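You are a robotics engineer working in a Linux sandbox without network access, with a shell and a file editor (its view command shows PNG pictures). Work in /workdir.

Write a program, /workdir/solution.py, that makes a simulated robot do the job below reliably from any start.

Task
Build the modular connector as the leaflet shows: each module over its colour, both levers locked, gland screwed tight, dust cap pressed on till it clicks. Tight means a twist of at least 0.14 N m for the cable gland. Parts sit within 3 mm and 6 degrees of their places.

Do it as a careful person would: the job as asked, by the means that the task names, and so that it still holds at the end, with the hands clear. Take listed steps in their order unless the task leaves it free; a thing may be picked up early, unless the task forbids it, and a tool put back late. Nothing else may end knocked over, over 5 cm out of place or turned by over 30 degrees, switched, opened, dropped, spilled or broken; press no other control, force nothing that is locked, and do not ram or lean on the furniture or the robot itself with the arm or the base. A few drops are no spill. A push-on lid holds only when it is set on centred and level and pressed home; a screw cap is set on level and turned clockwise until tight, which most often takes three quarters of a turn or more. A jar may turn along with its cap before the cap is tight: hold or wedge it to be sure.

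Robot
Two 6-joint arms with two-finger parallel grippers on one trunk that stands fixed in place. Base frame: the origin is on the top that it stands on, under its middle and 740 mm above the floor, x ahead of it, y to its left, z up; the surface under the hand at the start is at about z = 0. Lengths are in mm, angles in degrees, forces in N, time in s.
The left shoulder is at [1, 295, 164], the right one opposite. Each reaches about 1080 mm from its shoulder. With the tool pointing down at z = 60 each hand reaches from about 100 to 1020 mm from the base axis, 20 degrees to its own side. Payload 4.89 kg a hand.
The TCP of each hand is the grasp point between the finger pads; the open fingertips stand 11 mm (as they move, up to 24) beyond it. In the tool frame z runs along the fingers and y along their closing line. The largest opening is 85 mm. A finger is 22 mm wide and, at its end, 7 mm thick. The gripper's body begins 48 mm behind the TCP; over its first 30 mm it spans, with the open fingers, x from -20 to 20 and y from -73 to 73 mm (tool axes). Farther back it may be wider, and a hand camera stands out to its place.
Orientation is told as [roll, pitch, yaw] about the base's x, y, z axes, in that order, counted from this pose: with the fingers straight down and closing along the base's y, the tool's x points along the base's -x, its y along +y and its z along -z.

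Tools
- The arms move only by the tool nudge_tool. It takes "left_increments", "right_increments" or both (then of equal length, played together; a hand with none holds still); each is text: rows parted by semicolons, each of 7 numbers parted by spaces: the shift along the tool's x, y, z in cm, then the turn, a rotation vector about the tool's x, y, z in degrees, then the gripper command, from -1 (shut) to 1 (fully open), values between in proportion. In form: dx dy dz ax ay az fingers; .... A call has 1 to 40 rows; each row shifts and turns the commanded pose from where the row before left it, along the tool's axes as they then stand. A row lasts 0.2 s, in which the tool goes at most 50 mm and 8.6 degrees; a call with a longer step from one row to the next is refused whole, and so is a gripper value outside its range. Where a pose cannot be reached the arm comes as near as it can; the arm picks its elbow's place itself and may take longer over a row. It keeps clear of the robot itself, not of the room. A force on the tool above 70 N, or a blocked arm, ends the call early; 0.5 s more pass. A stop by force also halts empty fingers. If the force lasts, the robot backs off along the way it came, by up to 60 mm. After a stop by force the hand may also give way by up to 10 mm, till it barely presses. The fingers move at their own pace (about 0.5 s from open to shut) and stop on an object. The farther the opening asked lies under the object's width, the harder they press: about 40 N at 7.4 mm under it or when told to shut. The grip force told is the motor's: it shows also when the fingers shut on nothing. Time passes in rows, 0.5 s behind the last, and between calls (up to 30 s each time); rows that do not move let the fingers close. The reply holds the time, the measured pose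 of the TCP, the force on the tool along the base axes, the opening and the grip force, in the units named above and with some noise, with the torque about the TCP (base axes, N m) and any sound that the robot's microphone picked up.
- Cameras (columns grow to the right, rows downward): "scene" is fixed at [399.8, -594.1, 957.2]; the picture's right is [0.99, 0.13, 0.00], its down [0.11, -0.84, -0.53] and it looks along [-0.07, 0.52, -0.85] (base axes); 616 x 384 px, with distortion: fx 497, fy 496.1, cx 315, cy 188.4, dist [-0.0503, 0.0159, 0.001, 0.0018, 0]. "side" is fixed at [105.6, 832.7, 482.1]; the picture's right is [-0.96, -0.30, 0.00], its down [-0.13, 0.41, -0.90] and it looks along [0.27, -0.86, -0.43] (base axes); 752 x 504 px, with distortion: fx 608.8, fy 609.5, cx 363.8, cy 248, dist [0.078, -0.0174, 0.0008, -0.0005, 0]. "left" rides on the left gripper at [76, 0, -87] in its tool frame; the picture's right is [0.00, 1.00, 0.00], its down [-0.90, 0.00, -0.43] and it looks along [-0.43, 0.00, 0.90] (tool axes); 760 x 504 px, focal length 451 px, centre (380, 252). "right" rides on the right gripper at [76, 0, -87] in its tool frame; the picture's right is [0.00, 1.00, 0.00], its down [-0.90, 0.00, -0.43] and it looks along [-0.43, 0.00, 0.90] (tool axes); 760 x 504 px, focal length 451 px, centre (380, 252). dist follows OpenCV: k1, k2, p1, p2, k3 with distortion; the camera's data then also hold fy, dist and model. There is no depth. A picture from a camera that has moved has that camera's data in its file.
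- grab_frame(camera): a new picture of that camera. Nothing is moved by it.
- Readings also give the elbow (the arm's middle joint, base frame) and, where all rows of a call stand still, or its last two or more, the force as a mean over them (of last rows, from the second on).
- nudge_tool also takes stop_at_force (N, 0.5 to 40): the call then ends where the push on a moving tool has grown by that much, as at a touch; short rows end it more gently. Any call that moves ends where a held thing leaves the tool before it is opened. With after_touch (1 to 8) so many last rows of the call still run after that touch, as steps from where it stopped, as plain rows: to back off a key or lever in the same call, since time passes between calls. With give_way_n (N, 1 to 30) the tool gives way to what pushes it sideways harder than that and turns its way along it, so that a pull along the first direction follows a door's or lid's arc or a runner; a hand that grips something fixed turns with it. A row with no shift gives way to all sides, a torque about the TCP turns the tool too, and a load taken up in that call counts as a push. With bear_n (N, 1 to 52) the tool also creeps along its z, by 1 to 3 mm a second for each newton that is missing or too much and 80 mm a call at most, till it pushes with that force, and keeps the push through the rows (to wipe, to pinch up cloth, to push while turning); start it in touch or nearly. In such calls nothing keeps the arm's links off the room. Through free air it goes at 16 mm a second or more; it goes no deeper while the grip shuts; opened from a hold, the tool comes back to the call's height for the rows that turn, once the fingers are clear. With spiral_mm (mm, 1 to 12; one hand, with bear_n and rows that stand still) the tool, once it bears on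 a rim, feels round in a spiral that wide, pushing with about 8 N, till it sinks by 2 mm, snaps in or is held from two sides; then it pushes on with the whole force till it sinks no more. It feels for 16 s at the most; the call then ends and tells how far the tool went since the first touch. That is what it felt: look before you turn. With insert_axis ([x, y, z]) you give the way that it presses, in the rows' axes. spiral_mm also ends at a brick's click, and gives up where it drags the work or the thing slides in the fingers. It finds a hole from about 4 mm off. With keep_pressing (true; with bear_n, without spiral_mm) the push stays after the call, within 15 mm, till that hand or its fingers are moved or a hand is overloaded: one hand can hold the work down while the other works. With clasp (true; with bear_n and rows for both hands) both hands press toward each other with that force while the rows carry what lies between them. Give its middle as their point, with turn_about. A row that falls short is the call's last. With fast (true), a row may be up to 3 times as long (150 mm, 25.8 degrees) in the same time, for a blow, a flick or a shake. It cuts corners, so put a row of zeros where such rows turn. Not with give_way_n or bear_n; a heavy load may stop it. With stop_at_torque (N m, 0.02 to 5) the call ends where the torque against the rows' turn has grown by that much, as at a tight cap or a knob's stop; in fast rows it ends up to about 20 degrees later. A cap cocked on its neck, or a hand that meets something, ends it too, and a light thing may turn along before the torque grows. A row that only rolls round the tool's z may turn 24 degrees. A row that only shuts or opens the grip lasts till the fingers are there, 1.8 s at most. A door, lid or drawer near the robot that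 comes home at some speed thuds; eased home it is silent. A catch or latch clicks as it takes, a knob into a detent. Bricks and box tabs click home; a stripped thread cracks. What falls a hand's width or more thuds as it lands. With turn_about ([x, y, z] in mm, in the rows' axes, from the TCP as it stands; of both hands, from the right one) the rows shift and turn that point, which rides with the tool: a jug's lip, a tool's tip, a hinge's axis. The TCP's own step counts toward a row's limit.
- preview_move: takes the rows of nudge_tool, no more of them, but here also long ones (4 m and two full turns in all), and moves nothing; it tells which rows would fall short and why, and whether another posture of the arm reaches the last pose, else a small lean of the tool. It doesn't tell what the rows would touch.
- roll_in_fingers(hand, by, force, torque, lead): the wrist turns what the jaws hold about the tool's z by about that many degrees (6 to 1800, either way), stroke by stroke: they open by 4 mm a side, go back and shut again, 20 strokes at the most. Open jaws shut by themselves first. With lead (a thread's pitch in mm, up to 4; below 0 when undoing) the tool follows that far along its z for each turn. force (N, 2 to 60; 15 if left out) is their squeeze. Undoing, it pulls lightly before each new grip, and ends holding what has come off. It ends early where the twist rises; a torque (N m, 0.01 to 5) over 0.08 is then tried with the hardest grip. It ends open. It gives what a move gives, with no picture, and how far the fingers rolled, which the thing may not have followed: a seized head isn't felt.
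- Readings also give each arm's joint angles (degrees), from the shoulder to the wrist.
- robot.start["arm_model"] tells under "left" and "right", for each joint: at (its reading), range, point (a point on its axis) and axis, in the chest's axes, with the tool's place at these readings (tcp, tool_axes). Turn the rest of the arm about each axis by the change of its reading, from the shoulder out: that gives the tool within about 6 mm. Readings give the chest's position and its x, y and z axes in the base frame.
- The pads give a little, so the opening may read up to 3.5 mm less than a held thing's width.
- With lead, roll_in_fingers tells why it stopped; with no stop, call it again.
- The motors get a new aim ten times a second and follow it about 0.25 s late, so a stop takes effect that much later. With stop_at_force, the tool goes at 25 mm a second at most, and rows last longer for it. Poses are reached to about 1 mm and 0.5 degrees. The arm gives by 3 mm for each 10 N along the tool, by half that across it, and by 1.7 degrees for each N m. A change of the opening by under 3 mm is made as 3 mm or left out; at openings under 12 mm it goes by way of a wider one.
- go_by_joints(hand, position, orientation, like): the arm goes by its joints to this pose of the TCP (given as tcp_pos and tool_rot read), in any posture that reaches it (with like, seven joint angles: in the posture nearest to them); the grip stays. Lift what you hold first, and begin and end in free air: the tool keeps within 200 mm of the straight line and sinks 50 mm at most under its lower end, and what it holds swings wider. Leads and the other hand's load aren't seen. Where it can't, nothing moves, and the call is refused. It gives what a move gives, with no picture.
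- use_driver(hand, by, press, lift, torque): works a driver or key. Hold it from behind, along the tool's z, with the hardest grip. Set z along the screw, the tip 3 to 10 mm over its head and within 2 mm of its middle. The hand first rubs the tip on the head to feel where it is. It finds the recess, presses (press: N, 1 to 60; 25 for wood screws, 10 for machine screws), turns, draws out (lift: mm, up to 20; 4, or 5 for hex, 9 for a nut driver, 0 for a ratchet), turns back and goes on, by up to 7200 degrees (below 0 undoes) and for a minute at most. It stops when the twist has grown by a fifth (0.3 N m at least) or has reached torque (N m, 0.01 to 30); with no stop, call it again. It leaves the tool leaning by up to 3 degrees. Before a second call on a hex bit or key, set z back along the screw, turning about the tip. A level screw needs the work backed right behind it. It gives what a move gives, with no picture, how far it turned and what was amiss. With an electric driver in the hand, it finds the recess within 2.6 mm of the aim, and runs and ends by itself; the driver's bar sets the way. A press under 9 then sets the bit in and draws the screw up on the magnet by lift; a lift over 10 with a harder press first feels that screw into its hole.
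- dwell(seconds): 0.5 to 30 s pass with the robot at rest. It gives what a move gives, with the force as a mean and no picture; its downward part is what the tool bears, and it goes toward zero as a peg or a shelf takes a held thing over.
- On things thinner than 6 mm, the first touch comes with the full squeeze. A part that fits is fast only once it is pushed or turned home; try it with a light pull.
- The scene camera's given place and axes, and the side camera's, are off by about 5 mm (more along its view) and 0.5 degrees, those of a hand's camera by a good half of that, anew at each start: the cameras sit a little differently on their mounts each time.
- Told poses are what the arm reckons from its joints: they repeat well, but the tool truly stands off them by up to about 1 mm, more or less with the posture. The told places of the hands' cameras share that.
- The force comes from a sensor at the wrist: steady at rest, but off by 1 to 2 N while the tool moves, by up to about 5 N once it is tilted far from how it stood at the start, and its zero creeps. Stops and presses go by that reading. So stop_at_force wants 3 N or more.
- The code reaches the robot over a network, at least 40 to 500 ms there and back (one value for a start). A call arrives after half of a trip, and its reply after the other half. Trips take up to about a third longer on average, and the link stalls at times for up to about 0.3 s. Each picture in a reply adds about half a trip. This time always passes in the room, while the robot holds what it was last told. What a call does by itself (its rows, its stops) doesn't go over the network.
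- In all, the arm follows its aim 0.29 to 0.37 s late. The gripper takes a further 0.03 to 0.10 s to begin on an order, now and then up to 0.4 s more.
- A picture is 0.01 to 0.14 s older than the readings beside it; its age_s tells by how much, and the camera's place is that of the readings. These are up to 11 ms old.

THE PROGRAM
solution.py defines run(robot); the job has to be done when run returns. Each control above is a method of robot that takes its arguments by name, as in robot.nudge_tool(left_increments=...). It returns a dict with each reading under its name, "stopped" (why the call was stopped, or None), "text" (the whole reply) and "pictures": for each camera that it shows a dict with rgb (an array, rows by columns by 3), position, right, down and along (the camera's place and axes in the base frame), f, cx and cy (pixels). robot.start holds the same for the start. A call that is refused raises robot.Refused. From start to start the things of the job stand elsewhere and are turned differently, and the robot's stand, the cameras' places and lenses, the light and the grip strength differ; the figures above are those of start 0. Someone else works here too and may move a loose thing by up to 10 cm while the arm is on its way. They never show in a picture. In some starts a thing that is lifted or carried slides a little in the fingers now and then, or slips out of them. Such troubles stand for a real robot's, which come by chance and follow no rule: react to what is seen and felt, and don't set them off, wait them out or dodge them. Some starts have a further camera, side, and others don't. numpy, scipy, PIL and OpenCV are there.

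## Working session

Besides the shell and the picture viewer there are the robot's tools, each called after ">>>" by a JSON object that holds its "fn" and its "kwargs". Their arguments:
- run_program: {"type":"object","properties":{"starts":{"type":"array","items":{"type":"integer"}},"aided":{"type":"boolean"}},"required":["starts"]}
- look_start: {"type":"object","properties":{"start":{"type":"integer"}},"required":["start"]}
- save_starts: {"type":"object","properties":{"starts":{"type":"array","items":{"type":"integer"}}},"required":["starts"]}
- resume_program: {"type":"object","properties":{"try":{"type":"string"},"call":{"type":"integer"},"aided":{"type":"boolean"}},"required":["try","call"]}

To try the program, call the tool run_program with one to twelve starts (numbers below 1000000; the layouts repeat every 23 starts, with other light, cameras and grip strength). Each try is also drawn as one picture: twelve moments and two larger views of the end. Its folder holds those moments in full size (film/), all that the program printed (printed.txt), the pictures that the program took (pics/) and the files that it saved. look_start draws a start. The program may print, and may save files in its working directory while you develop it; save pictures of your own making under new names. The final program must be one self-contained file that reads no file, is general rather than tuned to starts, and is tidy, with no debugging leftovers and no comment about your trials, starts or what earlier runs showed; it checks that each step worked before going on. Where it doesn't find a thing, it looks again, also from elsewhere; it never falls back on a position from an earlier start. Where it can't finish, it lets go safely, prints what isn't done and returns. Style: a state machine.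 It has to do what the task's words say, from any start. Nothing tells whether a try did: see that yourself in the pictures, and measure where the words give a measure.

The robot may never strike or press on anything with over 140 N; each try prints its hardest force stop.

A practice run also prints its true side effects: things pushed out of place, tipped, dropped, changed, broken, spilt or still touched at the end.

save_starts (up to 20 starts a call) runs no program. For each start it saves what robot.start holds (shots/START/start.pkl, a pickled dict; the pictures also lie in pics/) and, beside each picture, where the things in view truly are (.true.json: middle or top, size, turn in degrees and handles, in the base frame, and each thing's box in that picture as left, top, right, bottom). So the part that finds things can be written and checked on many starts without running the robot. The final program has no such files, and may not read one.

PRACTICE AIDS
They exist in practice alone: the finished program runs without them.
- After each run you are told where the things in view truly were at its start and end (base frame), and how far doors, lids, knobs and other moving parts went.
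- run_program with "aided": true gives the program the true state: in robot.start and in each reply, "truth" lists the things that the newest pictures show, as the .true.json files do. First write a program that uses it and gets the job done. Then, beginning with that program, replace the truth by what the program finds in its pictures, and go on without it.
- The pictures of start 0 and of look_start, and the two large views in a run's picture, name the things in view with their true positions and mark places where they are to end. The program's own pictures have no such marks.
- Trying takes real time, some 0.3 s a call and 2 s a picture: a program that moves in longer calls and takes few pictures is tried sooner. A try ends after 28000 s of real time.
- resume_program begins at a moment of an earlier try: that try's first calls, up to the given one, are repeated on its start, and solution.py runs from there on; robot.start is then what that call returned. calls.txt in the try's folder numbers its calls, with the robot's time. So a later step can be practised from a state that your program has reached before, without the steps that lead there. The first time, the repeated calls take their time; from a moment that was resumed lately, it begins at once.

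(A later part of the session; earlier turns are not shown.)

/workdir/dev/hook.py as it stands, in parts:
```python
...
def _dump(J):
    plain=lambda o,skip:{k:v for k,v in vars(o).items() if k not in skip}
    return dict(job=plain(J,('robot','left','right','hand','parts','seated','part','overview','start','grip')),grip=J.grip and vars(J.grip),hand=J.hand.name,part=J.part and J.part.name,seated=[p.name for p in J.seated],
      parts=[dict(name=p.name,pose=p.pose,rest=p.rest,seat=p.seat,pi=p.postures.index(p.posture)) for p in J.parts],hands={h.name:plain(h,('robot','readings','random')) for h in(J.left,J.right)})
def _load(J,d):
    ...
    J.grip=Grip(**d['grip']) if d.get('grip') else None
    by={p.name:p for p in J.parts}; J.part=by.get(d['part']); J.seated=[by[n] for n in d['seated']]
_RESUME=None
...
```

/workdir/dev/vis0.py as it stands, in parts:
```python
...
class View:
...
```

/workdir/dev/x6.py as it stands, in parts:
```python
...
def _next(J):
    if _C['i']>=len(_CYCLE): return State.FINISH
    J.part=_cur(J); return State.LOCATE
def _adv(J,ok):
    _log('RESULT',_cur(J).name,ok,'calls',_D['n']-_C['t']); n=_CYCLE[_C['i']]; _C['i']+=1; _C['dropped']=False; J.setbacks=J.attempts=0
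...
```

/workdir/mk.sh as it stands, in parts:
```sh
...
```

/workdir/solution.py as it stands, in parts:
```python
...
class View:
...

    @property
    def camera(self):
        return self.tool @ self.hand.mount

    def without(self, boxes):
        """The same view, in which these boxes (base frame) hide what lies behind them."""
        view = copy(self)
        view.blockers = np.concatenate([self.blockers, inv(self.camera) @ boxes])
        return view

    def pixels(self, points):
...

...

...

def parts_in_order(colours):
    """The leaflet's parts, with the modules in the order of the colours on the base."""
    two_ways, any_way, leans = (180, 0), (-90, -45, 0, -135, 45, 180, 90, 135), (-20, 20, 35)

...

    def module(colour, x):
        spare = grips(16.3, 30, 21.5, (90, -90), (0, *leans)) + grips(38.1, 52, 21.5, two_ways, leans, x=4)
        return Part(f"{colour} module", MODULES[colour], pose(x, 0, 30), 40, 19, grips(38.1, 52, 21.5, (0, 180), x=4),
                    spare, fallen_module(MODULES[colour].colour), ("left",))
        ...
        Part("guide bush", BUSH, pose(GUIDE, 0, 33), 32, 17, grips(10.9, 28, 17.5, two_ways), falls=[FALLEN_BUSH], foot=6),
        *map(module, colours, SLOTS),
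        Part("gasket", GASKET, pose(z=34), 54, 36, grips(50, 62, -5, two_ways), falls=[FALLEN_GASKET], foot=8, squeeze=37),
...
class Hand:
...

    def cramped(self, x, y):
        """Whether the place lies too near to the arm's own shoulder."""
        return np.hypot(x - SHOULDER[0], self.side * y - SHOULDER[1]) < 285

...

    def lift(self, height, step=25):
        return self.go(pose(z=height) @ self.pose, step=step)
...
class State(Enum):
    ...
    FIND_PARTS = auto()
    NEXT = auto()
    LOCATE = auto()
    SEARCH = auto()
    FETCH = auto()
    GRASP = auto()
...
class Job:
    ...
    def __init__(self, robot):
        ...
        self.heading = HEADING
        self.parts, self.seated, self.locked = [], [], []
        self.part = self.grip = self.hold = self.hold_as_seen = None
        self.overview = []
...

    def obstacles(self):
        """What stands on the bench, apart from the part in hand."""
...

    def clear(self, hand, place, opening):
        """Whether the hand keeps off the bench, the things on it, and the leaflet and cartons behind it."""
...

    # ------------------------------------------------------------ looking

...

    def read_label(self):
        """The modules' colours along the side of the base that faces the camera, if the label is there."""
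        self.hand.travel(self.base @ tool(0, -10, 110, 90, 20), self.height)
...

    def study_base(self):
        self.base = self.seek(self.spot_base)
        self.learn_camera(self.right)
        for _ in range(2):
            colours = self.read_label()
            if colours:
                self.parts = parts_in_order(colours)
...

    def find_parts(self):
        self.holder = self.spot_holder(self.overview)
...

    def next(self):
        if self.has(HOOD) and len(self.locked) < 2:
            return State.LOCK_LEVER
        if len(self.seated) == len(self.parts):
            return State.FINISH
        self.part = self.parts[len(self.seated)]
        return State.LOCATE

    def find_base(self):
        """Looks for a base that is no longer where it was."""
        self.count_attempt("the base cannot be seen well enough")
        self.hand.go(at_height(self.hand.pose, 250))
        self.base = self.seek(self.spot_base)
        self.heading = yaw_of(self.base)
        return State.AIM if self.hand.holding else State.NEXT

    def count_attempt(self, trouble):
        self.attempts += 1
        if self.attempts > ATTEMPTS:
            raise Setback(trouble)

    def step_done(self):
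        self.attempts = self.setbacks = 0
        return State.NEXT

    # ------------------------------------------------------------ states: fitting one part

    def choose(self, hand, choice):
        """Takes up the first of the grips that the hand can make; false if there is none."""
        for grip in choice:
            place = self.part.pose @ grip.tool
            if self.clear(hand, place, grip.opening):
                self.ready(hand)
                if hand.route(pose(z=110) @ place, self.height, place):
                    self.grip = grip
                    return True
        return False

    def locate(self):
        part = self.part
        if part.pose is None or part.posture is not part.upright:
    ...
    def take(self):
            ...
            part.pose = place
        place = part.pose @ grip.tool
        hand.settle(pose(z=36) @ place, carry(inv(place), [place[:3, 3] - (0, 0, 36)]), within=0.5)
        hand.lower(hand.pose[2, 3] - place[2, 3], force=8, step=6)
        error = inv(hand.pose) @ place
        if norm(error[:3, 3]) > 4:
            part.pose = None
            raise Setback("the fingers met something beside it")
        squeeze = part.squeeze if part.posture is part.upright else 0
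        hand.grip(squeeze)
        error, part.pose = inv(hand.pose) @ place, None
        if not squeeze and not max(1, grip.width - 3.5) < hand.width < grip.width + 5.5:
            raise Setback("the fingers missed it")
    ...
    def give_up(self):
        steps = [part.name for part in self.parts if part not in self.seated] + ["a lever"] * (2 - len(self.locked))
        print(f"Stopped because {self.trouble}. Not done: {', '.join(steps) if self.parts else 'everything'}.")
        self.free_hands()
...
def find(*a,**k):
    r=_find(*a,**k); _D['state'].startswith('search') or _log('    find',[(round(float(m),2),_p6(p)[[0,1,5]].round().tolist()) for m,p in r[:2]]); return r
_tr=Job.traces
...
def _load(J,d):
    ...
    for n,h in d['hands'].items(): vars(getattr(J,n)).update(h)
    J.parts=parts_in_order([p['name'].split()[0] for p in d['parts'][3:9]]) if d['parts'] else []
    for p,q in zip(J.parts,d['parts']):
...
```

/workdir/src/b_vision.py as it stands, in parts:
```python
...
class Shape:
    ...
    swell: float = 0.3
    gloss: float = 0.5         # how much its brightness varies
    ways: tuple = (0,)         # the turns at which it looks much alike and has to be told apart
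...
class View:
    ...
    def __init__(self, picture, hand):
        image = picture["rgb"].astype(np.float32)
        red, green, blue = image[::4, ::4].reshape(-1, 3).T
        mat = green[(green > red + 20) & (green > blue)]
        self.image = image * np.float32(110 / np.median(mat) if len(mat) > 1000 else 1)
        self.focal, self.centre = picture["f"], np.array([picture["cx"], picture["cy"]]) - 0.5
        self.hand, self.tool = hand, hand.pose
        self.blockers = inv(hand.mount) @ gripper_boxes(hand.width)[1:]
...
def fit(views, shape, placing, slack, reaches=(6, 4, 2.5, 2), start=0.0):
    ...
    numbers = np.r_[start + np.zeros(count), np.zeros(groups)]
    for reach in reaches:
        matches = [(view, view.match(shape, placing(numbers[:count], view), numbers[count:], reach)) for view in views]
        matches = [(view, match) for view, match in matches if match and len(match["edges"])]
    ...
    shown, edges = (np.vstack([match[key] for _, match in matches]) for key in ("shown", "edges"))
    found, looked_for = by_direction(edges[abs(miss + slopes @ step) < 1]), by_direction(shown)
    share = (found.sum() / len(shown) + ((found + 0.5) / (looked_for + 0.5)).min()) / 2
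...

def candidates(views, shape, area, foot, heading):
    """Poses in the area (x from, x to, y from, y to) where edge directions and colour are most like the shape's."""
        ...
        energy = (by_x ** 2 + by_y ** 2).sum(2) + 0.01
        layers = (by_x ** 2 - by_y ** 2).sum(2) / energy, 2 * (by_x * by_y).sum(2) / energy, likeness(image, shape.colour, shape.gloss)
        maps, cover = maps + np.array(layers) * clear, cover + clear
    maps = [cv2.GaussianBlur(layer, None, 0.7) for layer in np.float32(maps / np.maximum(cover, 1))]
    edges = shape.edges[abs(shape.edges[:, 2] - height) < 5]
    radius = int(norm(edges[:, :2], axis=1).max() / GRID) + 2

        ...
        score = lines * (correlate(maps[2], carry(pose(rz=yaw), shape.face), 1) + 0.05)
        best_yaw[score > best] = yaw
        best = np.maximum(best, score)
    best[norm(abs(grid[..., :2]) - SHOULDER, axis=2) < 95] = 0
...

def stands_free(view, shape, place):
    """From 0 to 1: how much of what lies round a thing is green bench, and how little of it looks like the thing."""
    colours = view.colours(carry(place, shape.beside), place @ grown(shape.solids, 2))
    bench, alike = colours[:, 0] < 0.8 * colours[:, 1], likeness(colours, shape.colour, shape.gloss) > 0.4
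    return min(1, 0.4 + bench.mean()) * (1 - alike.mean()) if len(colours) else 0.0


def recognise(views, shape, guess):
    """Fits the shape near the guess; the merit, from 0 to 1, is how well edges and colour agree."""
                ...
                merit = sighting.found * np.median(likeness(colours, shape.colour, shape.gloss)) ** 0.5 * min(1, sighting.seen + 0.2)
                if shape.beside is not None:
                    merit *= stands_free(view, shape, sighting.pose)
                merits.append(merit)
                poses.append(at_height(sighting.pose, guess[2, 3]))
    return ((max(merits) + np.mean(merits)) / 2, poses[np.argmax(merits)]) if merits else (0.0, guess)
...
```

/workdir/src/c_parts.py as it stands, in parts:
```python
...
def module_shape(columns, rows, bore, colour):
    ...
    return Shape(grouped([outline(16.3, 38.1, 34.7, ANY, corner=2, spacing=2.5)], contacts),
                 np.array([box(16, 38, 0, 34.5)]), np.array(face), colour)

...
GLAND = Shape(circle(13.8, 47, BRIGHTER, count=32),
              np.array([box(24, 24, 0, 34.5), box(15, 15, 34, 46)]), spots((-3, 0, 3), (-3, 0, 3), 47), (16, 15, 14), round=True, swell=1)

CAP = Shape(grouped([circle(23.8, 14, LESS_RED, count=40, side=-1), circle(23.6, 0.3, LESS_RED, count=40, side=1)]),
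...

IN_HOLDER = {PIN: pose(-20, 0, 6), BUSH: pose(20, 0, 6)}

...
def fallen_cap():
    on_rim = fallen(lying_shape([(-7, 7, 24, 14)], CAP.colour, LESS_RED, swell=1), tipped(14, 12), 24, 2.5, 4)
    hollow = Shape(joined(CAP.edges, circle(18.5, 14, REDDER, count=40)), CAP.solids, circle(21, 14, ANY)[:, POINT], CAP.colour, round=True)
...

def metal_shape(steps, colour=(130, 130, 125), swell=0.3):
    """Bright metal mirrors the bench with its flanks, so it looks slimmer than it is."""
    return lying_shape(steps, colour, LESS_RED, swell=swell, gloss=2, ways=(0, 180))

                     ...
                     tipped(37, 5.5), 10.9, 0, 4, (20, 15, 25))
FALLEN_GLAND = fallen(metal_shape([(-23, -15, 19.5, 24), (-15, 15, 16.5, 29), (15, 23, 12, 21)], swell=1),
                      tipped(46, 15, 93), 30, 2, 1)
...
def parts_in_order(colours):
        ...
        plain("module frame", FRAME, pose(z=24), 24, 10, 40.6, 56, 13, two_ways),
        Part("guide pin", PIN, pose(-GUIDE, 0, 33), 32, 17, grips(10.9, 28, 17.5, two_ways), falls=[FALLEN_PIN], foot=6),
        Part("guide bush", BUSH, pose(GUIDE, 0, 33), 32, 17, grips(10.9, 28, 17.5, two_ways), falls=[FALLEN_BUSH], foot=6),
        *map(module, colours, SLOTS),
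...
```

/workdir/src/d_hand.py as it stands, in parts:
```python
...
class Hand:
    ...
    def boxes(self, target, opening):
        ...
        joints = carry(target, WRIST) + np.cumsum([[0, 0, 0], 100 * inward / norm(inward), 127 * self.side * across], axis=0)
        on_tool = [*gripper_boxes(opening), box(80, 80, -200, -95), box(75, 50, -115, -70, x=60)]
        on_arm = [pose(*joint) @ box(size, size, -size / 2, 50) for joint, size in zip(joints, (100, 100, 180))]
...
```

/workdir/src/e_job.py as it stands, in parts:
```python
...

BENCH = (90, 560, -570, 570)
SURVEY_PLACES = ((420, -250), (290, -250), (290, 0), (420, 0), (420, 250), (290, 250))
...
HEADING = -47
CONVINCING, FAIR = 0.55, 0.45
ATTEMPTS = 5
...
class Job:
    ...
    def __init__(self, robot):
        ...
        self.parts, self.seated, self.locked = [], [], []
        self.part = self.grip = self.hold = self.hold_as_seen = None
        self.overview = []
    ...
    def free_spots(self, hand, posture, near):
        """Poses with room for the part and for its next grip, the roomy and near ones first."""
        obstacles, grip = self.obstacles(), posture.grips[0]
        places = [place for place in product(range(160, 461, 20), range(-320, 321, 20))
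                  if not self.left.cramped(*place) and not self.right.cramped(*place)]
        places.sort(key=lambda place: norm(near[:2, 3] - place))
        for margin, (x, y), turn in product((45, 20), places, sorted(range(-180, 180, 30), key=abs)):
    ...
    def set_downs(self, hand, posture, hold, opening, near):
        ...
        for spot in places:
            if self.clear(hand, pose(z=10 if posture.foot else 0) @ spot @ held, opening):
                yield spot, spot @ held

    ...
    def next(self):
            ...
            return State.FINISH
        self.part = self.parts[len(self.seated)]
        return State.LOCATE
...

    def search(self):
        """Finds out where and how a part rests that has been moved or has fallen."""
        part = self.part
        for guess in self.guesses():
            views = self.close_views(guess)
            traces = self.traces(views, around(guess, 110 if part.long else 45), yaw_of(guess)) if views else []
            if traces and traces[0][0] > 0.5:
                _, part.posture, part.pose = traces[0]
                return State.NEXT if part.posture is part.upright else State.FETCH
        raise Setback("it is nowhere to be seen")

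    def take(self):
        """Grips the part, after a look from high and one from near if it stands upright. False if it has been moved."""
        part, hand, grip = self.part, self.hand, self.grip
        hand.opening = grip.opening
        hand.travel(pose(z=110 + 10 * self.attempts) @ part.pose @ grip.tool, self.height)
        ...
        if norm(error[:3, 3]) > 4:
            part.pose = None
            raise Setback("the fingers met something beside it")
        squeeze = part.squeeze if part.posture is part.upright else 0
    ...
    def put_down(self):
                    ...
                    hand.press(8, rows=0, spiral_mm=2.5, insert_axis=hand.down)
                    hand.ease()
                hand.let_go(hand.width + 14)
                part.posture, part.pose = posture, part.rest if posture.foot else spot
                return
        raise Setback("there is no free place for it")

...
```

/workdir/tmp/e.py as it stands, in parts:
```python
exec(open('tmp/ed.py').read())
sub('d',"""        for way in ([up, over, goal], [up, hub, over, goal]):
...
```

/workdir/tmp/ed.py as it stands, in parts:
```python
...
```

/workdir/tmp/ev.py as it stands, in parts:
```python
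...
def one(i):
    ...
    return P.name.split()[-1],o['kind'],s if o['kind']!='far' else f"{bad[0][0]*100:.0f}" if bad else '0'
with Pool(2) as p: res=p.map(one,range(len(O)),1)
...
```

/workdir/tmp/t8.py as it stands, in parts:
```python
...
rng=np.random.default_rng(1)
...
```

View /workdir/tmp/m.png

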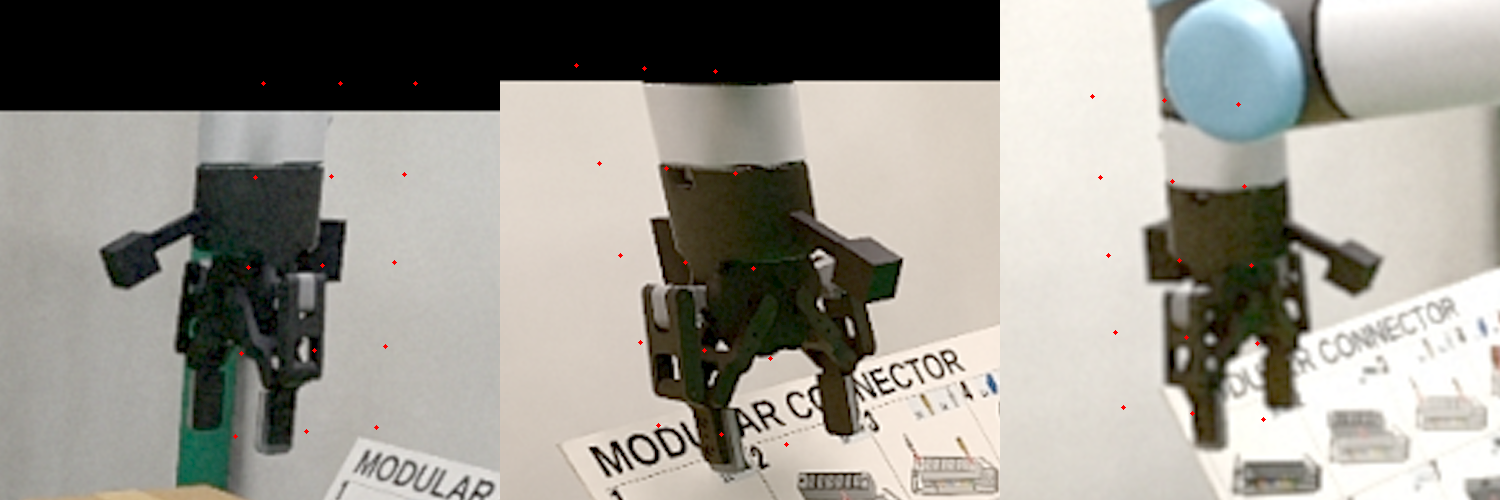

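```bash
cd /workdir && python3 - <<'E'
exec(open('tmp/ed.py').read())
sub('d',"box(75, 50, -115, -70, x=60)]","box(75, 50, -115, -70, x=60), box(32, 56, -128, -86, x=-53)]")
sub('e',"""            if self.clear(hand, pose(z=10 if posture.foot else 0) @ spot @ held, opening):
""","""            place = pose(z=10 if posture.foot else 0) @ spot @ held
            if all(self.clear(hand, place @ pose(z=-back), opening) for back in (0, 25, 45)):
""")
sub('e',"""                    hand.ease()
                hand.let_go(hand.width + 14)
""","""                    hand.ease()
                elif not posture.foot and hand.pose[2, 3] > place[2, 3] + 8:
                    continue
                hand.let_go(hand.width + 14)
""")
sub('e',"""        obstacles, grip = self.obstacles(), posture.grips[0]
""","""        obstacles, grip = self.obstacles(), posture.grips[0]
        if self.part is not self.due:
            obstacles = np.concatenate([obstacles, self.due.pose @ grown(self.due.posture.shape.solids, 60)])
""")
sub('e',"self.part = self.grip = self.hold = self.hold_as_seen = None","self.due = self.part = None  # the part whose turn it is, and the one being handled\n        self.grip = self.hold = self.hold_as_seen = None")
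sub('e',"self.part = self.parts[len(self.seated)]","self.due = self.part = self.parts[len(self.seated)]")
sub('e',"            part.pose = None\n            raise Setback(\"no hand can get at it\")","            part.pose = None\n            raise Setback(\"no hand can get at it\")")
sub('e',"if traces and traces[0][0] > 0.5:","if traces and traces[0][0] > max(0.34, 0.58 - 0.08 * max(1, self.setbacks)):")
# vision
sub('b',"    gloss: float = 0.5  ","    rough: float = 1.0         # pixels by which its edges may lie off the model's\n    gloss: float = 0.5  ")
sub('b',"    for reach in reaches:\n","    for reach in np.maximum(reaches, 2 * shape.rough):\n")
sub('b',"edges[abs(miss + slopes @ step) < 1]","edges[abs(miss + slopes @ step) < shape.rough]")
sub('b',"""        layers = (by_x ** 2 - by_y ** 2).sum(2) / energy, 2 * (by_x * by_y).sum(2) / energy, likeness(image, shape.colour, shape.gloss)
""","""        layers = ((by_x ** 2 - by_y ** 2).sum(2) / energy, 2 * (by_x * by_y).sum(2) / energy,
                  likeness(image, shape.colour, shape.gloss), is_bench(image))
""")
sub('b',"radius = int(norm(edges[:, :2], axis=1).max() / GRID) + 2","radius = int((norm(edges[:, :2], axis=1).max() + 5 * (shape.beside is not None)) / GRID) + 2")
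sub('b',"""        best_yaw[score > best] = yaw
""","""        if shape.beside is not None:
            score *= correlate(maps[3], carry(pose(rz=yaw), shape.beside), 1) ** 2
        best_yaw[score > best] = yaw
""")
sub('b',"def candidates(",'''def is_bench(colours):
    return colours[..., 0] < 0.8 * colours[..., 1]


def candidates(''')
sub('b',"""    bench, alike = colours[:, 0] < 0.8 * colours[:, 1], likeness(colours, shape.colour, shape.gloss) > 0.4
    return min(1, 0.4 + bench.mean())""","""    alike = likeness(colours, shape.colour, shape.gloss) > 0.4
    return min(1, 0.4 + is_bench(colours).mean())""")
sub('c',"CAP.colour, LESS_RED, swell=1)","CAP.colour, LESS_RED, swell=1, rough=3)")
sub('c','''def metal_shape(steps, colour=(130, 130, 125), swell=0.3):''','''def metal_shape(steps, colour=STEEL, **looks):''')
sub('c',"LESS_RED, swell=swell, gloss=2, ways=(0, 180))",'''LESS_RED, gloss=2, ways=(0, 180), **looks)


def on_bench(shape, top, colour):
    """A pin or bush that has come to stand on its stem."""
    standing = Shape(circle(10.5, top, LESS_RED, count=24), shape.solids, circle(7.5, top, ANY)[:, POINT], colour,
                     round=True, gloss=2, rough=1.5, beside=circle(22, 0, ANY)[:, POINT])
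    return Posture(standing, grips(10.9, 28, 17.5, range(0, 360, 45), (0, -20)), pose())''')
sub('c',"IN_HOLDER = {","STEEL = (130, 130, 125)\nIN_HOLDER = {")
sub('c',"(15, 23, 12, 21)], swell=1)","(15, 23, 12, 21)], swell=0.5, rough=2.5)")
sub('c',"falls=[FALLEN_PIN], foot=6)","\n             falls=[FALLEN_PIN, on_bench(PIN, 26, STEEL)], foot=6)")
sub('c',"falls=[FALLEN_BUSH], foot=6)","\n             falls=[FALLEN_BUSH, on_bench(BUSH, 37, BUSH.colour)], foot=6)")
sub('c',"17.5, two_ways), \n             falls=[FALLEN_PIN","17.5, two_ways),\n             falls=[FALLEN_PIN")
sub('c',"17.5, two_ways), \n             falls=[FALLEN_BUSH","17.5, two_ways),\n             falls=[FALLEN_BUSH")
sub('h',"'start','grip'))","'start','grip','due'))")
sub('h',"J.part=by.get(d['part']);","J.due=J.part=by.get(d['part']);")
sub('dev/x6.py',"J.part=_cur(J); return","J.due=J.part=_cur(J); return")
E
time python3 tmp/ev.py 'pin|bush|gland|cap' 'near|far'; time python3 tmp/ev.py 'pin|bush|gland|cap' 'survey'
```

```text
bush far | 31, 36, 27, 46, 44, 33
bush near | 44/83#71 t90:54p1a45, 44/83#76 t90:67p1a47, 44/83#91 t90:70p1a33, 44/83#96 t90:71p1a40, 44/83#99 t90:84p1a45, 44/84#98 t90:72p1a40, 44/84#116 t90:72p1a47, 44/84#122 t90:69p1a49x35, 44/84#125 t90:80p1a48, 44/86#122 t90:86p1a42, 44/86#128 t90:74p1a39x31, 44/86#131 t90:80p1a52
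cap far | 96, 97
cap near | 44/83#216 t180:96p2a71, 44/83#219 t90:99p1a26, 44/83#228 t90:99p1a23, 44/84#227 t180:96p2a73, 44/84#230 t180:101p2a77, 44/84#236 t90:98p1a25, 44/84#245 t90:98p1a26, 44/85#214 t180:92p2a72, 44/85#217 t90:--, 44/85#220 t90:101p1a39, 44/85#232 t0:97p0a62, 44/85#246 t90:--x102, 44/85#249 t90:102p1a31, 44/86#220 t180:96p2a54, 44/86#223 t90:97p1a27, 44/86#232 t90:92p1a27, 44/86#264 t0:85p0a72, 44/86#279 t180:99p2a73, 44/86#282 t90:--x29, 44/86#285 t90:98p1a33
gland far | 34, 21, 33, 6
gland near | 43/71#92 t93:71p1a62, 43/71#118 t93:81p1a73, 44/83#114 t93:88p1a72, 44/83#132 t93:36p1a34, 44/83#141 t93:27p1a29, 44/84#140 t93:85p1a63, 44/84#166 t93:77p1a58x15, 44/84#180 t93:77p1a60x15, 44/85#187 t93:87p1a64x9, 44/85#199 t93:91p1a72x10, 44/86#148 t0:88p0a21, 44/86#166 t93:91p1a71, 44/86#171 t93:90p1a69
pin far | 32, 27, 36, 46, 35
pin near | 44/83#35 t90:88p1a64x18, 44/83#38 t90:88p1a59, 44/83#53 t90:86p1a62, 44/84#17 t0:109p2a23x20, 44/84#44 t0:110p2a17x14, 44/86#26 t90:87p1a49
bush survey | 44/83#65 t90:79p1x20, 44/83#85 t90:67p1x22, 44/84#92 t90:93p1x38, 44/84#110 t90:82p1, 44/85#104 t109:--x27, 44/85#110 t109:--x28, 44/86#116 t90:88p1
cap survey | 44/83#210 t180:90p2, 44/83#222 t90:77p1, 44/83#231 t90:85p1, 44/84#221 t180:88p2, 44/84#239 t90:84p1, 44/84#248 t90:79p1, 44/85#208 t180:93p2x0, 44/85#226 t0:80p0, 44/85#240 t90:--x108, 44/86#214 t180:--, 44/86#226 t90:88p1, 44/86#235 t90:87p1, 44/86#258 t0:95p0, 44/86#270 t180:--x112, 44/86#288 t90:93p1, 44/86#297 t90:80p1
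gland survey | 43/71#86 t93:80p1x36, 43/71#94 t93:72p1x43, 44/83#108 t93:95p1, 44/83#126 t93:--, 44/83#135 t93:--, 44/84#134 t93:75p1x33, 44/84#151 t93:--x30, 44/84#160 t93:79p1x28, 44/85#181 t93:84p1x42, 44/85#193 t93:86p1x51, 44/86#142 t0:96p0x52, 44/86#160 t93:71p1x40
pin survey | 44/83#20 t90:80p1x31, 44/83#29 t90:92p1, 44/83#47 t90:89p1, 44/84#20 t0:96p2, 44/84#26 t0:101p2, 44/85#20 t90:92p1, 44/85#26 t90:82p1, 44/86#20 t90:92p1, 44/86#35 t90:59p1, 44/86#44 t90:47p1
real	0m23.236s
user	0m44.786s
sys	0m0.210s

real	1m3.385s
user	2m2.108s
sys	0m2.326s
```

```bash
cd /workdir && python3 - <<'E'
exec(open('tmp/ed.py').read())
between('e',"    def search(self):","    def take(self):",'''    def search(self):
        """Finds out where and how a part rests that has been moved or has fallen."""
        part, best = self.part, (0, None, None)
        for guess in self.guesses():
            views = self.close_views(guess)
            traces = self.traces(views, around(guess, 110 if part.long else 45), yaw_of(guess)) if views else []
            best = max([best, *traces], key=lambda trace: trace[0])
            if best[0] > CONVINCING:
                break
        if best[0] < FAINT:
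            raise Setback("it is nowhere to be seen")
        _, part.posture, part.pose = best
        return State.NEXT if part.posture is part.upright else State.FETCH

''')
sub('e',"CONVINCING, FAIR = 0.55, 0.45","CONVINCING, FAIR, FAINT = 0.55, 0.45, 0.33")
sub('e',"BENCH = (90, 560, -570, 570)","BENCH = (90, 590, -570, 570)")
s=open('tmp/ev.py').read()
s=s.replace("    return P.name.split()[-1]","    if len(sys.argv)>3 and good: cv2.imwrite(f'/workdir/tmp/ev_{i:02d}.png',draw(V[0],good[0][1].shape,good[0][2],k=1,crop=(170,170)))\n    return P.name.split()[-1]")
open('tmp/ev.py','w').write(s)
E
rm -f tmp/ev_*.png; python3 tmp/ev.py gland near pics >/dev/null; python3 -c "
import cv2,glob,numpy as np
I=[cv2.imread(f) for f in sorted(glob.glob('tmp/ev_*.png'))]; I+=[I[0]*0]*(-len(I)%7)
cv2.imwrite('tmp/m.png',np.vstack([np.hstack(I[i:i+7]) for i in range(0,len(I),7)]))"; python3 tmp/ev.py 'module|gasket|hood' 'near|far|survey'
```

```text
frame near | 43/79#16 t0:91p0a18x17
gasket near | 41/62#40 t0:82p1a47, 43/77#70 t180:94p1a47, 43/77#75 t180:95p1a47, 43/78#70 t4:76p1a44, 43/78#74 t0:97p0a61
hood near | 43/80#93 t0:88p0a33, 43/81#74 t0:96p0a38
hood survey | 43/80#87 t0:91p0
module near | 40/62#43 t88:68p1a61, 40/62#48 t0:73p0a53, 40/62#70 t88:85p1a67, 40/68#43 t88:67p1a57, 40/68#47 t0:85p0a63, 40/68#50 t88:73p1a59, 41/62#7 t88:86p1a58, 41/62#26 t88:83p1a61, 41/62#29 t88:79p1a61, 43/80#53 t0:86p0a58
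module survey | 40/62#37 t88:54p1x63, 40/62#64 t88:98p1, 40/68#37 t88:79p1x62, 41/62#1 t88:97p1, 41/62#20 t88:90p1, 43/80#47 t0:94p0x16
```

View /workdir/tmp/m.png

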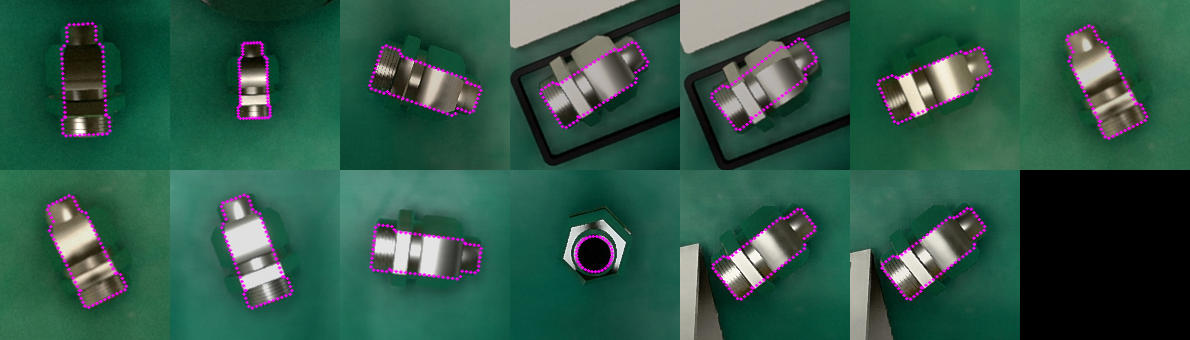

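```bash
cd /workdir && python3 - <<'E'
exec(open('tmp/ed.py').read())
sub('c',"np.array([box(16, 38, 0, 34.5)]), np.array(face), colour)","np.array([box(16, 38, 0, 34.5)]), np.array(face), colour, beside=outline(28, 50, 0, ANY)[:, POINT])")
sub('c',"47), (16, 15, 14), round=True, swell=1)","47), (16, 15, 14),\n              round=True, swell=1, beside=circle(50, 0, ANY)[:, POINT])")
sub('b',"""    radius = int((norm(edges[:, :2], axis=1).max() + 5 * (shape.beside is not None)) / GRID) + 2
""","""    radius = int(norm((edges if shape.beside is None else shape.beside)[:, :2], axis=1).max() / GRID) + 2
""")
E
cat > tmp/ev2.py <<'E'
import os; os.environ['OMP_NUM_THREADS']=os.environ['OPENBLAS_NUM_THREADS']='1'
exec(open('/workdir/tmp/off.py').read()); from multiprocessing import Pool
for f in sorted(glob.glob('/workdir/src/[de]_*.py')): exec(open(f).read())
cv2.setNumThreads(1)
def one(d):
    R=recs(d); n=next((n for n,r in R.items() if not np.allclose(r['mount'],CAMERA)),None)
    if n is None: return {}
    V=[mkview({**R[k],'mount':R[n]['mount']}) for k in range(1,7)]; T={k:t for v in V for k,t in v.truth.items()}; out={}
    for k,sh in SH.items():
        if k in('base housing','guide bush') or k not in T: continue
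        F=find(V,sh,BENCH,8*(sh is GASKET),0 if sh.round else -70); e=[norm(p[:2,3]-T[k]['centre'][:2]) for m,p in F]
        out[k]=(max([m for(m,p),x in zip(F,e) if x<4]+[0]),max([m for(m,p),x in zip(F,e) if x>=4]+[0]))
    return out
with Pool(2) as p: res=p.map(one,sorted(sum((glob.glob(f'/workdir/runs/{a}*') for a in sys.argv[1:]),[])),1)
for k in SH:
    x=[r[k] for r in res if k in r]
    if x: print(k,' '.join(f'{a*100:.0f}/{b*100:.0f}' for a,b in x))
E
time python3 tmp/ev2.py 043 044
```

```text
module frame 95/30 95/32 89/21 96/27 92/21 95/30 96/27 95/23 92/32 96/23 95/24 95/27 87/22 90/32 95/25
profile gasket 95/51 91/57 88/46 72/39 88/50 89/49 96/58 91/45 95/66 95/52 94/47 92/59 69/37 94/53 85/49
connector hood 98/38 94/45 95/47 93/36 90/42 95/41 96/32 97/43 96/39 94/38 92/46 96/45 90/41 93/46 92/47
cable gland 91/44 93/28 95/25 84/55 81/11 96/15 98/25 87/4 96/38 96/57 98/29 94/26 62/16 97/15 94/10
dust cap 94/14 94/0 96/0 74/6 87/15 97/9 96/0 88/19 93/0 92/4 97/0 96/1 83/1 94/0 94/22
power module 85/40 84/30 93/33 77/30 76/39 86/44 93/37 81/37 88/43 74/36 81/26 83/39 77/31 81/36 81/23
pin module 98/64 97/59 98/48 96/53 98/45 94/58 92/59 97/52 96/69 93/53 96/44 94/52 98/54 96/63 96/44
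air module 98/55 97/56 97/37 96/53 98/37 99/58 99/40 98/59 99/58 96/49 98/46 98/46 97/48 99/61 97/54
signal module 97/81 99/85 100/88 100/88 98/77 100/84 100/84 96/79 100/80 98/85 100/76 95/62 94/35 99/73 99/83
control module 97/81 97/67 98/61 97/63 98/61 96/68 99/72 98/76 99/69 96/68 99/63 97/71 98/67 99/69 98/67
earth module 96/39 75/22 95/26 95/28 76/13 98/40 98/35 77/18 99/43 79/29 92/23 41/18 60/14 97/35 98/32
real	2m34.330s
user	4m47.606s
sys	0m3.949s
```

```bash
cd /workdir && python3 - <<'E'
exec(open('tmp/ed.py').read())
between('b',"        image = picture[\"rgb\"].astype(np.float32)","        self.focal,",'''        image = picture["rgb"].astype(np.float32)
        colours = image[::4, ::4].reshape(-1, 3)
        green = colours[(colours[:, 1] > colours[:, 0] + 20) & (colours[:, 1] > colours[:, 2])]
        mat = np.median(green, axis=0) if len(green) > 1000 else np.float32([25, 110, 80])
        self.image, self.mat = image * (110 / mat[1]), mat * (110 / mat[1])
''')
between('b',"def stands_free","def recognise",'''def stands_free(view, shape, place, face):
    """From 0 to 1: how much of what lies round a thing is green bench, and how little of it looks like the thing's face."""
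    colours = view.colours(carry(place, shape.beside), place @ grown(shape.solids, 2))
    alike = (likeness(colours, shape.colour, shape.gloss) > 0.4) & (norm(colours - face, axis=1) < norm(colours - view.mat, axis=1))
    return min(1, 0.4 + is_bench(colours).mean()) * (1 - alike.mean()) if len(colours) else 0.0


''')
sub('b',"merit *= stands_free(view, shape, sighting.pose)","merit *= stands_free(view, shape, sighting.pose, np.median(colours, axis=0))")
E
python3 tmp/ev2.py 043 044 | grep -E 'earth|gland|power'; python3 tmp/ev.py 'module' 'near|far|survey'; python3 tmp/ev.py 'pin|bush|gland' 'near' | sed 's/[0-9]*\/[0-9]*#[0-9]* t[0-9]*://g'
```

```text
cable gland 91/44 93/28 95/25 84/55 81/11 96/15 98/25 87/4 96/38 96/57 98/29 94/26 62/16 97/15 94/10
power module 85/40 84/30 93/33 77/30 76/39 86/44 93/37 81/37 88/43 74/36 81/26 83/39 77/31 81/36 81/23
earth module 96/40 97/31 95/27 95/28 91/22 98/40 98/35 94/25 99/43 96/44 94/24 94/32 85/26 97/35 98/32
frame near | 43/79#16 t0:91p0a18x17
module near | 40/62#43 t88:69p1a63, 40/62#48 t0:73p0a53, 40/62#70 t88:84p1a69, 40/68#43 t88:66p1a57, 40/68#47 t0:85p0a63, 40/68#50 t88:71p1a57, 41/62#7 t88:86p1a61, 41/62#26 t88:83p1a62, 41/62#29 t88:79p1a62, 43/80#53 t0:86p0a58
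module survey | 40/62#37 t88:67p1x41, 40/62#64 t88:98p1, 40/68#37 t88:78p1, 41/62#1 t88:97p1, 41/62#20 t88:90p1, 43/80#47 t0:94p0x16
bush near | 54p1a45, 67p1a47, 70p1a33, 71p1a40, 84p1a45, 72p1a40, 72p1a47, 69p1a49x35, 80p1a48, 86p1a42, 74p1a39x31, 80p1a52
gland near | 71p1a62, 81p1a73, 88p1a72, 37p1a36, 32p1a30, 85p1a63, 77p1a59, 77p1a60, 87p1a65, 91p1a72, 88p0a22, 91p1a72, 90p1a69
pin near | 88p1a64x18, 88p1a59, 86p1a62, 109p2a23x20, 110p2a17x14, 87p1a49
```

```bash
cd /workdir && python3 - <<'E'
exec(open('/workdir/tmp/off.py').read())
for d,name in(('044_start83','base housing'),('043_start79','module frame'),('043_start81','connector hood'),('044_start86','cable gland')):
    R=recs(d); last=None; k=0
    for n,r in R.items():
        for t in r['truth'] or []:
            if t['name']==name and (last is None or norm(np.subtract(t['centre'],last))>8) and k<3: print(d,name,n,r['tag'],t['centre'],t['yaw'],'tcp',r['tool'][:3,3].round()); last=t['centre']; k+=1
E
grep -n -E 'find \[|calibrate|SETBACK' runs/044_start83/log.txt | head -5
```

```text
044_start83 base housing 1 study_base: [247.0, -42.0, 17.0] -108.0 tcp [ 420. -251.  270.]
044_start83 base housing 55 search:guide pin [245.0, -55.0, 17.0] -108.0 tcp [ 309. -137.  104.]
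044_start83 base housing 56 grasp:guide pin [233.0, -130.0, 17.0] -108.0 tcp [375. -59. 167.]
043_start79 module frame 1 study_base: [264.0, 258.0, 13.0] -73.0 tcp [ 419. -250.  270.]
043_start79 module frame 15 grasp:module frame [270.0, 329.0, 13.0] -72.0 tcp [264. 258.  75.]
043_start79 module frame 22 aim:module frame [350.0, 6.0, 123.0] -68.0 tcp [350.   6. 150.]
043_start81 connector hood 1 study_base: [438.0, 264.0, 29.0] -73.0 tcp [ 420. -250.  270.]
043_start81 connector hood 73 grasp:hood [385.0, 279.0, 29.0] -72.0 tcp [438. 264.  91.]
043_start81 connector hood 74 search:hood [373.0, 281.0, 29.0] -72.0 tcp [438. 278. 145.]
044_start86 cable gland 1 study_base: [380.0, 406.0, 23.0] -75.0 tcp [ 420. -250.  270.]
044_start86 cable gland 138 grasp:cable gland [435.0, 426.0, 23.0] -75.0 tcp [380. 406.  82.]
044_start86 cable gland 160 search:cable gland [513.0, 266.0, 15.0] 40.0 tcp [290. 250. 270.]
18:    find [(0.93, [247.0, -41.0, -108.0]), (0.64, [249.0, -32.0, -108.0])]
21:    find [(0.93, [246.0, -41.0, -108.0]), (0.71, [240.0, -61.0, -108.0])]
24:    find [(0.78, [247.0, -41.0, -108.0]), (0.68, [244.0, -54.0, -108.0])]
27:    find [(0.92, [247.0, -41.0, -108.0]), (0.74, [250.0, -36.0, -108.0])]
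30:    find [(0.96, [247.0, -41.0, -108.0]), (0.71, [251.0, -23.0, -108.0])]
```

```bash
cd /workdir && grep MAP runs/038_start50/log.txt | paste - - - - - - | sed 's/MAP //g' | cut -c1-170
```

```text
0 0	120 BBBBBB........????B	150 BBBBBB.........???B	180 BBBBB...........??B	210 BBBBB...........??B	240 BBBBB.............B
90 0	120 BBBBBB.........????	150 BBBBBB..........???	180 BBBBB...........??B	210 BBBBB...........B?B	240 BBBBB.............B
180 0	120 BBBBBB.........???B	150 BBBBBB.........B??B	180 BBBBB............?B	210 BBBBB.............B	240 BBBBB.............B
-90 0	120 BBBBBB.........????	150 BBBBBB.........????	180 BBBBB...........??B	210 BBBBB...........B?B	240 BBBBB.............B
60 15	120 BBBBBBB........????	150 BBBBBBB........????	180 BBBBBBB........B???	210 BBBBBBB.........B?B	240 BBBBBB.............
60 0	120 BBBBBB.........????	150 BBBBBB.........????	180 BBBBB..........B??B	210 BBBBB...........B?B	240 BBBBB.............B
60 -15	120 BBBB...........????	150 BBBB...........???B	180 BBBB...........B?B?	210 BBB.............B??	240 BB...............??
```

```bash
cd /workdir && python3 - <<'E'
exec(open('tmp/ed.py').read())
sub('e',"    NEXT = auto()\n","    NEXT = auto()\n    SHIFT_BASE = auto()\n    READ_LABEL = auto()\n")
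sub('e',"        self.parts, self.seated, self.locked = [], [], []\n","        self.parts, self.seated, self.locked = leaflet_parts(), [], []\n        self.label_read = False\n")
between('e',"    def obstacles(self):","    def clear(",'''    def obstacles(self, with_base=True):
        """What stands on the bench, apart from the part in hand."""
        boxes = [self.holder @ HOLDER.solids]
        if with_base:
            boxes += [self.base @ FOOTPRINT, self.base @ self.assembly_solids()]
        for part in self.parts:
            if part not in self.seated and part is not self.part and part.pose is not None:
                boxes.append(part.pose @ part.posture.shape.solids)
            if part.shape is GASKET and part.rest is not None:
                boxes.append(part.rest @ GASKET_REST)
        return np.concatenate(boxes)

    def workable(self, base):
        """Whether each arm has room for its work on a base that stands there."""
        rollers = carry(base, [roller(end, LEVER_OPEN) for end in (-1, 1)])
        return base[0, 3] > 205 and not any(hand.cramped(x, y, 268) for hand in (self.left, self.right) for x, y, _ in rollers)

''')
sub('d','''    def cramped(self, x, y):''','''    def cramped(self, x, y, room=285):''')
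sub('d',"SHOULDER[1]) < 285","SHOULDER[1]) < room")
sub('c',"STEEL = (130","FOOTPRINT = np.array([box(200, 64, 0, 34)])  # of the base with its levers open\nGASKET_REST = np.array([box(164, 24, -8, 0)])\nSTEEL = (130")
sub('e','''    def read_label(self):
        """The modules' colours''','''    def label_colours(self):
        """The modules' colours''')
between('e',"    def study_base(self):","    def find_parts",'''    def study_base(self):
        self.base = self.seek(self.spot_base)
        self.learn_camera(self.right)
        return State.FIND_PARTS

''')
between('e',"    def next(self):","    def find_base",'''    def next(self):
        self.part = None
        if len(self.locked) < 2 and not self.workable(self.base) and self.setbacks < 3:
            return State.SHIFT_BASE
        if not self.label_read:
            return State.READ_LABEL
        if self.has(HOOD) and len(self.locked) < 2:
            return State.LOCK_LEVER
        if len(self.seated) == len(self.parts):
            return State.FINISH
        self.due = self.part = self.parts[len(self.seated)]
        return State.LOCATE

    def read_label(self):
        """Puts the modules in the order of the colours, which stand on one side of the base only."""
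        self.use(self.right)
        colours = self.label_colours()
        if not colours:
            self.base = self.base @ pose(rz=180)
            self.heading = yaw_of(self.base)
            raise Setback("the colours on the base cannot be read")
        modules = {part.shape: part for part in self.parts}
        for number, (colour, x) in enumerate(zip(colours, SLOTS), FIRST_MODULE):
            self.parts[number] = modules[MODULES[colour]]
            self.parts[number].seat = pose(x, 0, 30)
        self.label_read = True
        return self.step_done()

    def shift_base(self):
        """Slides the base, by the shortest free way, out of a corner in which the arms cannot work on it."""
        self.count_attempt("the base stays out of reach")
        obstacles, shifts = self.obstacles(with_base=False), product(range(0, 101, 5), range(-100, 101, 5))
        for x, y in sorted(shifts, key=norm):
            way = [pose(share * x, share * y) @ self.base for share in (0.4, 0.8, 1.2)]
            if self.workable(way[1]) and not any(collide(place @ grown(FOOTPRINT, 5), obstacles) for place in way):
                self.slide_base(pose(x, y))
                return State.NEXT
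        raise Setback("there is no room for the base")

    def slide_base(self, shift):
        hand = self.left if self.base[1, 3] < 0 else self.right
        self.ready(hand)
        grip = next((grip for grip in grips(50, 66, max(8, self.top - 60), (0, 180))
                     if hand.route(self.base @ grip.tool, self.height, shift @ self.base @ grip.tool)), None)
        if grip is None:
            raise Setback("no hand can get at the base")
        hand.opening = grip.opening
        hand.travel(pose(z=110) @ self.base @ grip.tool, self.height)
        if not self.sight_base(hand.look()):
            raise Setback("the base is not where it was")
        hand.grip_from_above(self.base @ grip.tool, 0)
        hand.go(shift @ hand.pose, step=5, stop_at_force=15)
        self.base = at_height(hand.pose @ inv(grip.tool), 0)
        self.base = with_yaw(self.base, yaw_of(self.base))
        hand.let_go(grip.opening)

''')
sub('e','''        place = part.pose @ grip.tool
        hand.settle(pose(z=36) @ place, carry(inv(place), [place[:3, 3] - (0, 0, 36)]), within=0.5)
        hand.lower(hand.pose[2, 3] - place[2, 3], force=8, step=6)
        error = inv(hand.pose) @ place
        if norm(error[:3, 3]) > 4:
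            part.pose = None
            raise Setback("the fingers met something beside it")
        squeeze = part.squeeze if part.posture is part.upright else 0
        hand.grip(squeeze)
        error, part.pose = inv(hand.pose) @ place, None
''','''        place, part.pose = part.pose @ grip.tool, None
        squeeze = part.squeeze if part.posture is part.upright else 0
        hand.grip_from_above(place, squeeze)
        error = inv(hand.pose) @ place
''')
sub('d','''    def lift(self, height, step=25):''','''    def grip_from_above(self, place, opening):
        self.settle(pose(z=36) @ place, carry(inv(place), [place[:3, 3] - (0, 0, 36)]), within=0.5)
        self.lower(self.pose[2, 3] - place[2, 3], force=8, step=6)
        if norm((self.pose - place)[:3, 3]) > 4:
            raise Setback("the fingers met something on their way down")
        self.grip(opening)

    def lift(self, height, step=25):''')
between('e','''    @property
    def height(self):''',"    # ------------------------------------------------------------ looking",'''    @property
    def top(self):
        return max(carry(solid, CUBE)[:, 2].max() for solid in self.assembly_solids())

    @property
    def height(self):
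        """At this height the tool carries any part over everything on the bench."""
        return max(75, self.top) + 75

''')
sub('e',"""', '.join(steps) if self.parts else 'everything'}""","""', '.join(steps)}""")
sub('c','''def parts_in_order(colours):
    """The leaflet's parts, with the modules in the order of the colours on the base."""''','''FIRST_MODULE = 3


def leaflet_parts():
    """The parts in the leaflet's order; the modules' own order and seats are told by the label on the base."""''')
sub('c',"def module(colour, x):","def module(colour):")
sub('c',"MODULES[colour], pose(x, 0, 30), 40","MODULES[colour], None, 40")
sub('c',"*map(module, colours, SLOTS),","*map(module, MODULES),")
sub('h',"""J.parts=parts_in_order([p['name'].split()[0] for p in d['parts'][3:9]]) if d['parts'] else []""","""by={p.name:p for p in leaflet_parts()}; J.parts=[by[p['name']] for p in d['parts']] or J.parts; J.label_read=d['job'].get('label_read',bool(d['parts']))""")
sub('h',"_D['state'].startswith('search') or","_D['state'].startswith('search') or len(a[0])==1 or")
sub('dev/x6.py',"    if _C['i']>=len(_CYCLE): return State.FINISH\n","    if _C['i']>=len(_CYCLE): return State.FINISH\n    if not J.label_read: return State.READ_LABEL\n")
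E
cat > dev/x7.py <<'E'

# development: the robot itself first slides the base toward a cramped corner, then starts afresh
_run0=run
def run(robot):
    _D['job']=J=Job(_R(robot)); J.start(); J.study_base(); J.find_parts(); ob=J.obstacles(False)
    rng=np.random.default_rng(int(abs(robot.start['left_tcp_pos'][0]*10)))
    for k in range(3000):
        a=np.radians(rng.uniform(*_ANG)); r=rng.uniform(75,100)-k/60; x,y=r*np.cos(a),r*np.sin(a)
        if not any(collide(pose(s*x,s*y)@J.base@FOOTPRINT,ob) for s in(.3,.6,1)): break
    _log('SLIDE',x,y); J.slide_base(pose(x,y)); J.use(J.right)
    K=_D['job']=Job(J.robot); K.left.readings.update(J.left.readings); K.left.parked=True; K.start=lambda:State.STUDY_BASE
    K.run(); _log('END',_D['clock'],_D['n'],_D['pic'])
E
sh mk.sh; (cat dev/x7.py; echo "_ANG=(150,270)") >> solution.py; python3 -c "import solution"
```

```text
1656 solution.py
```

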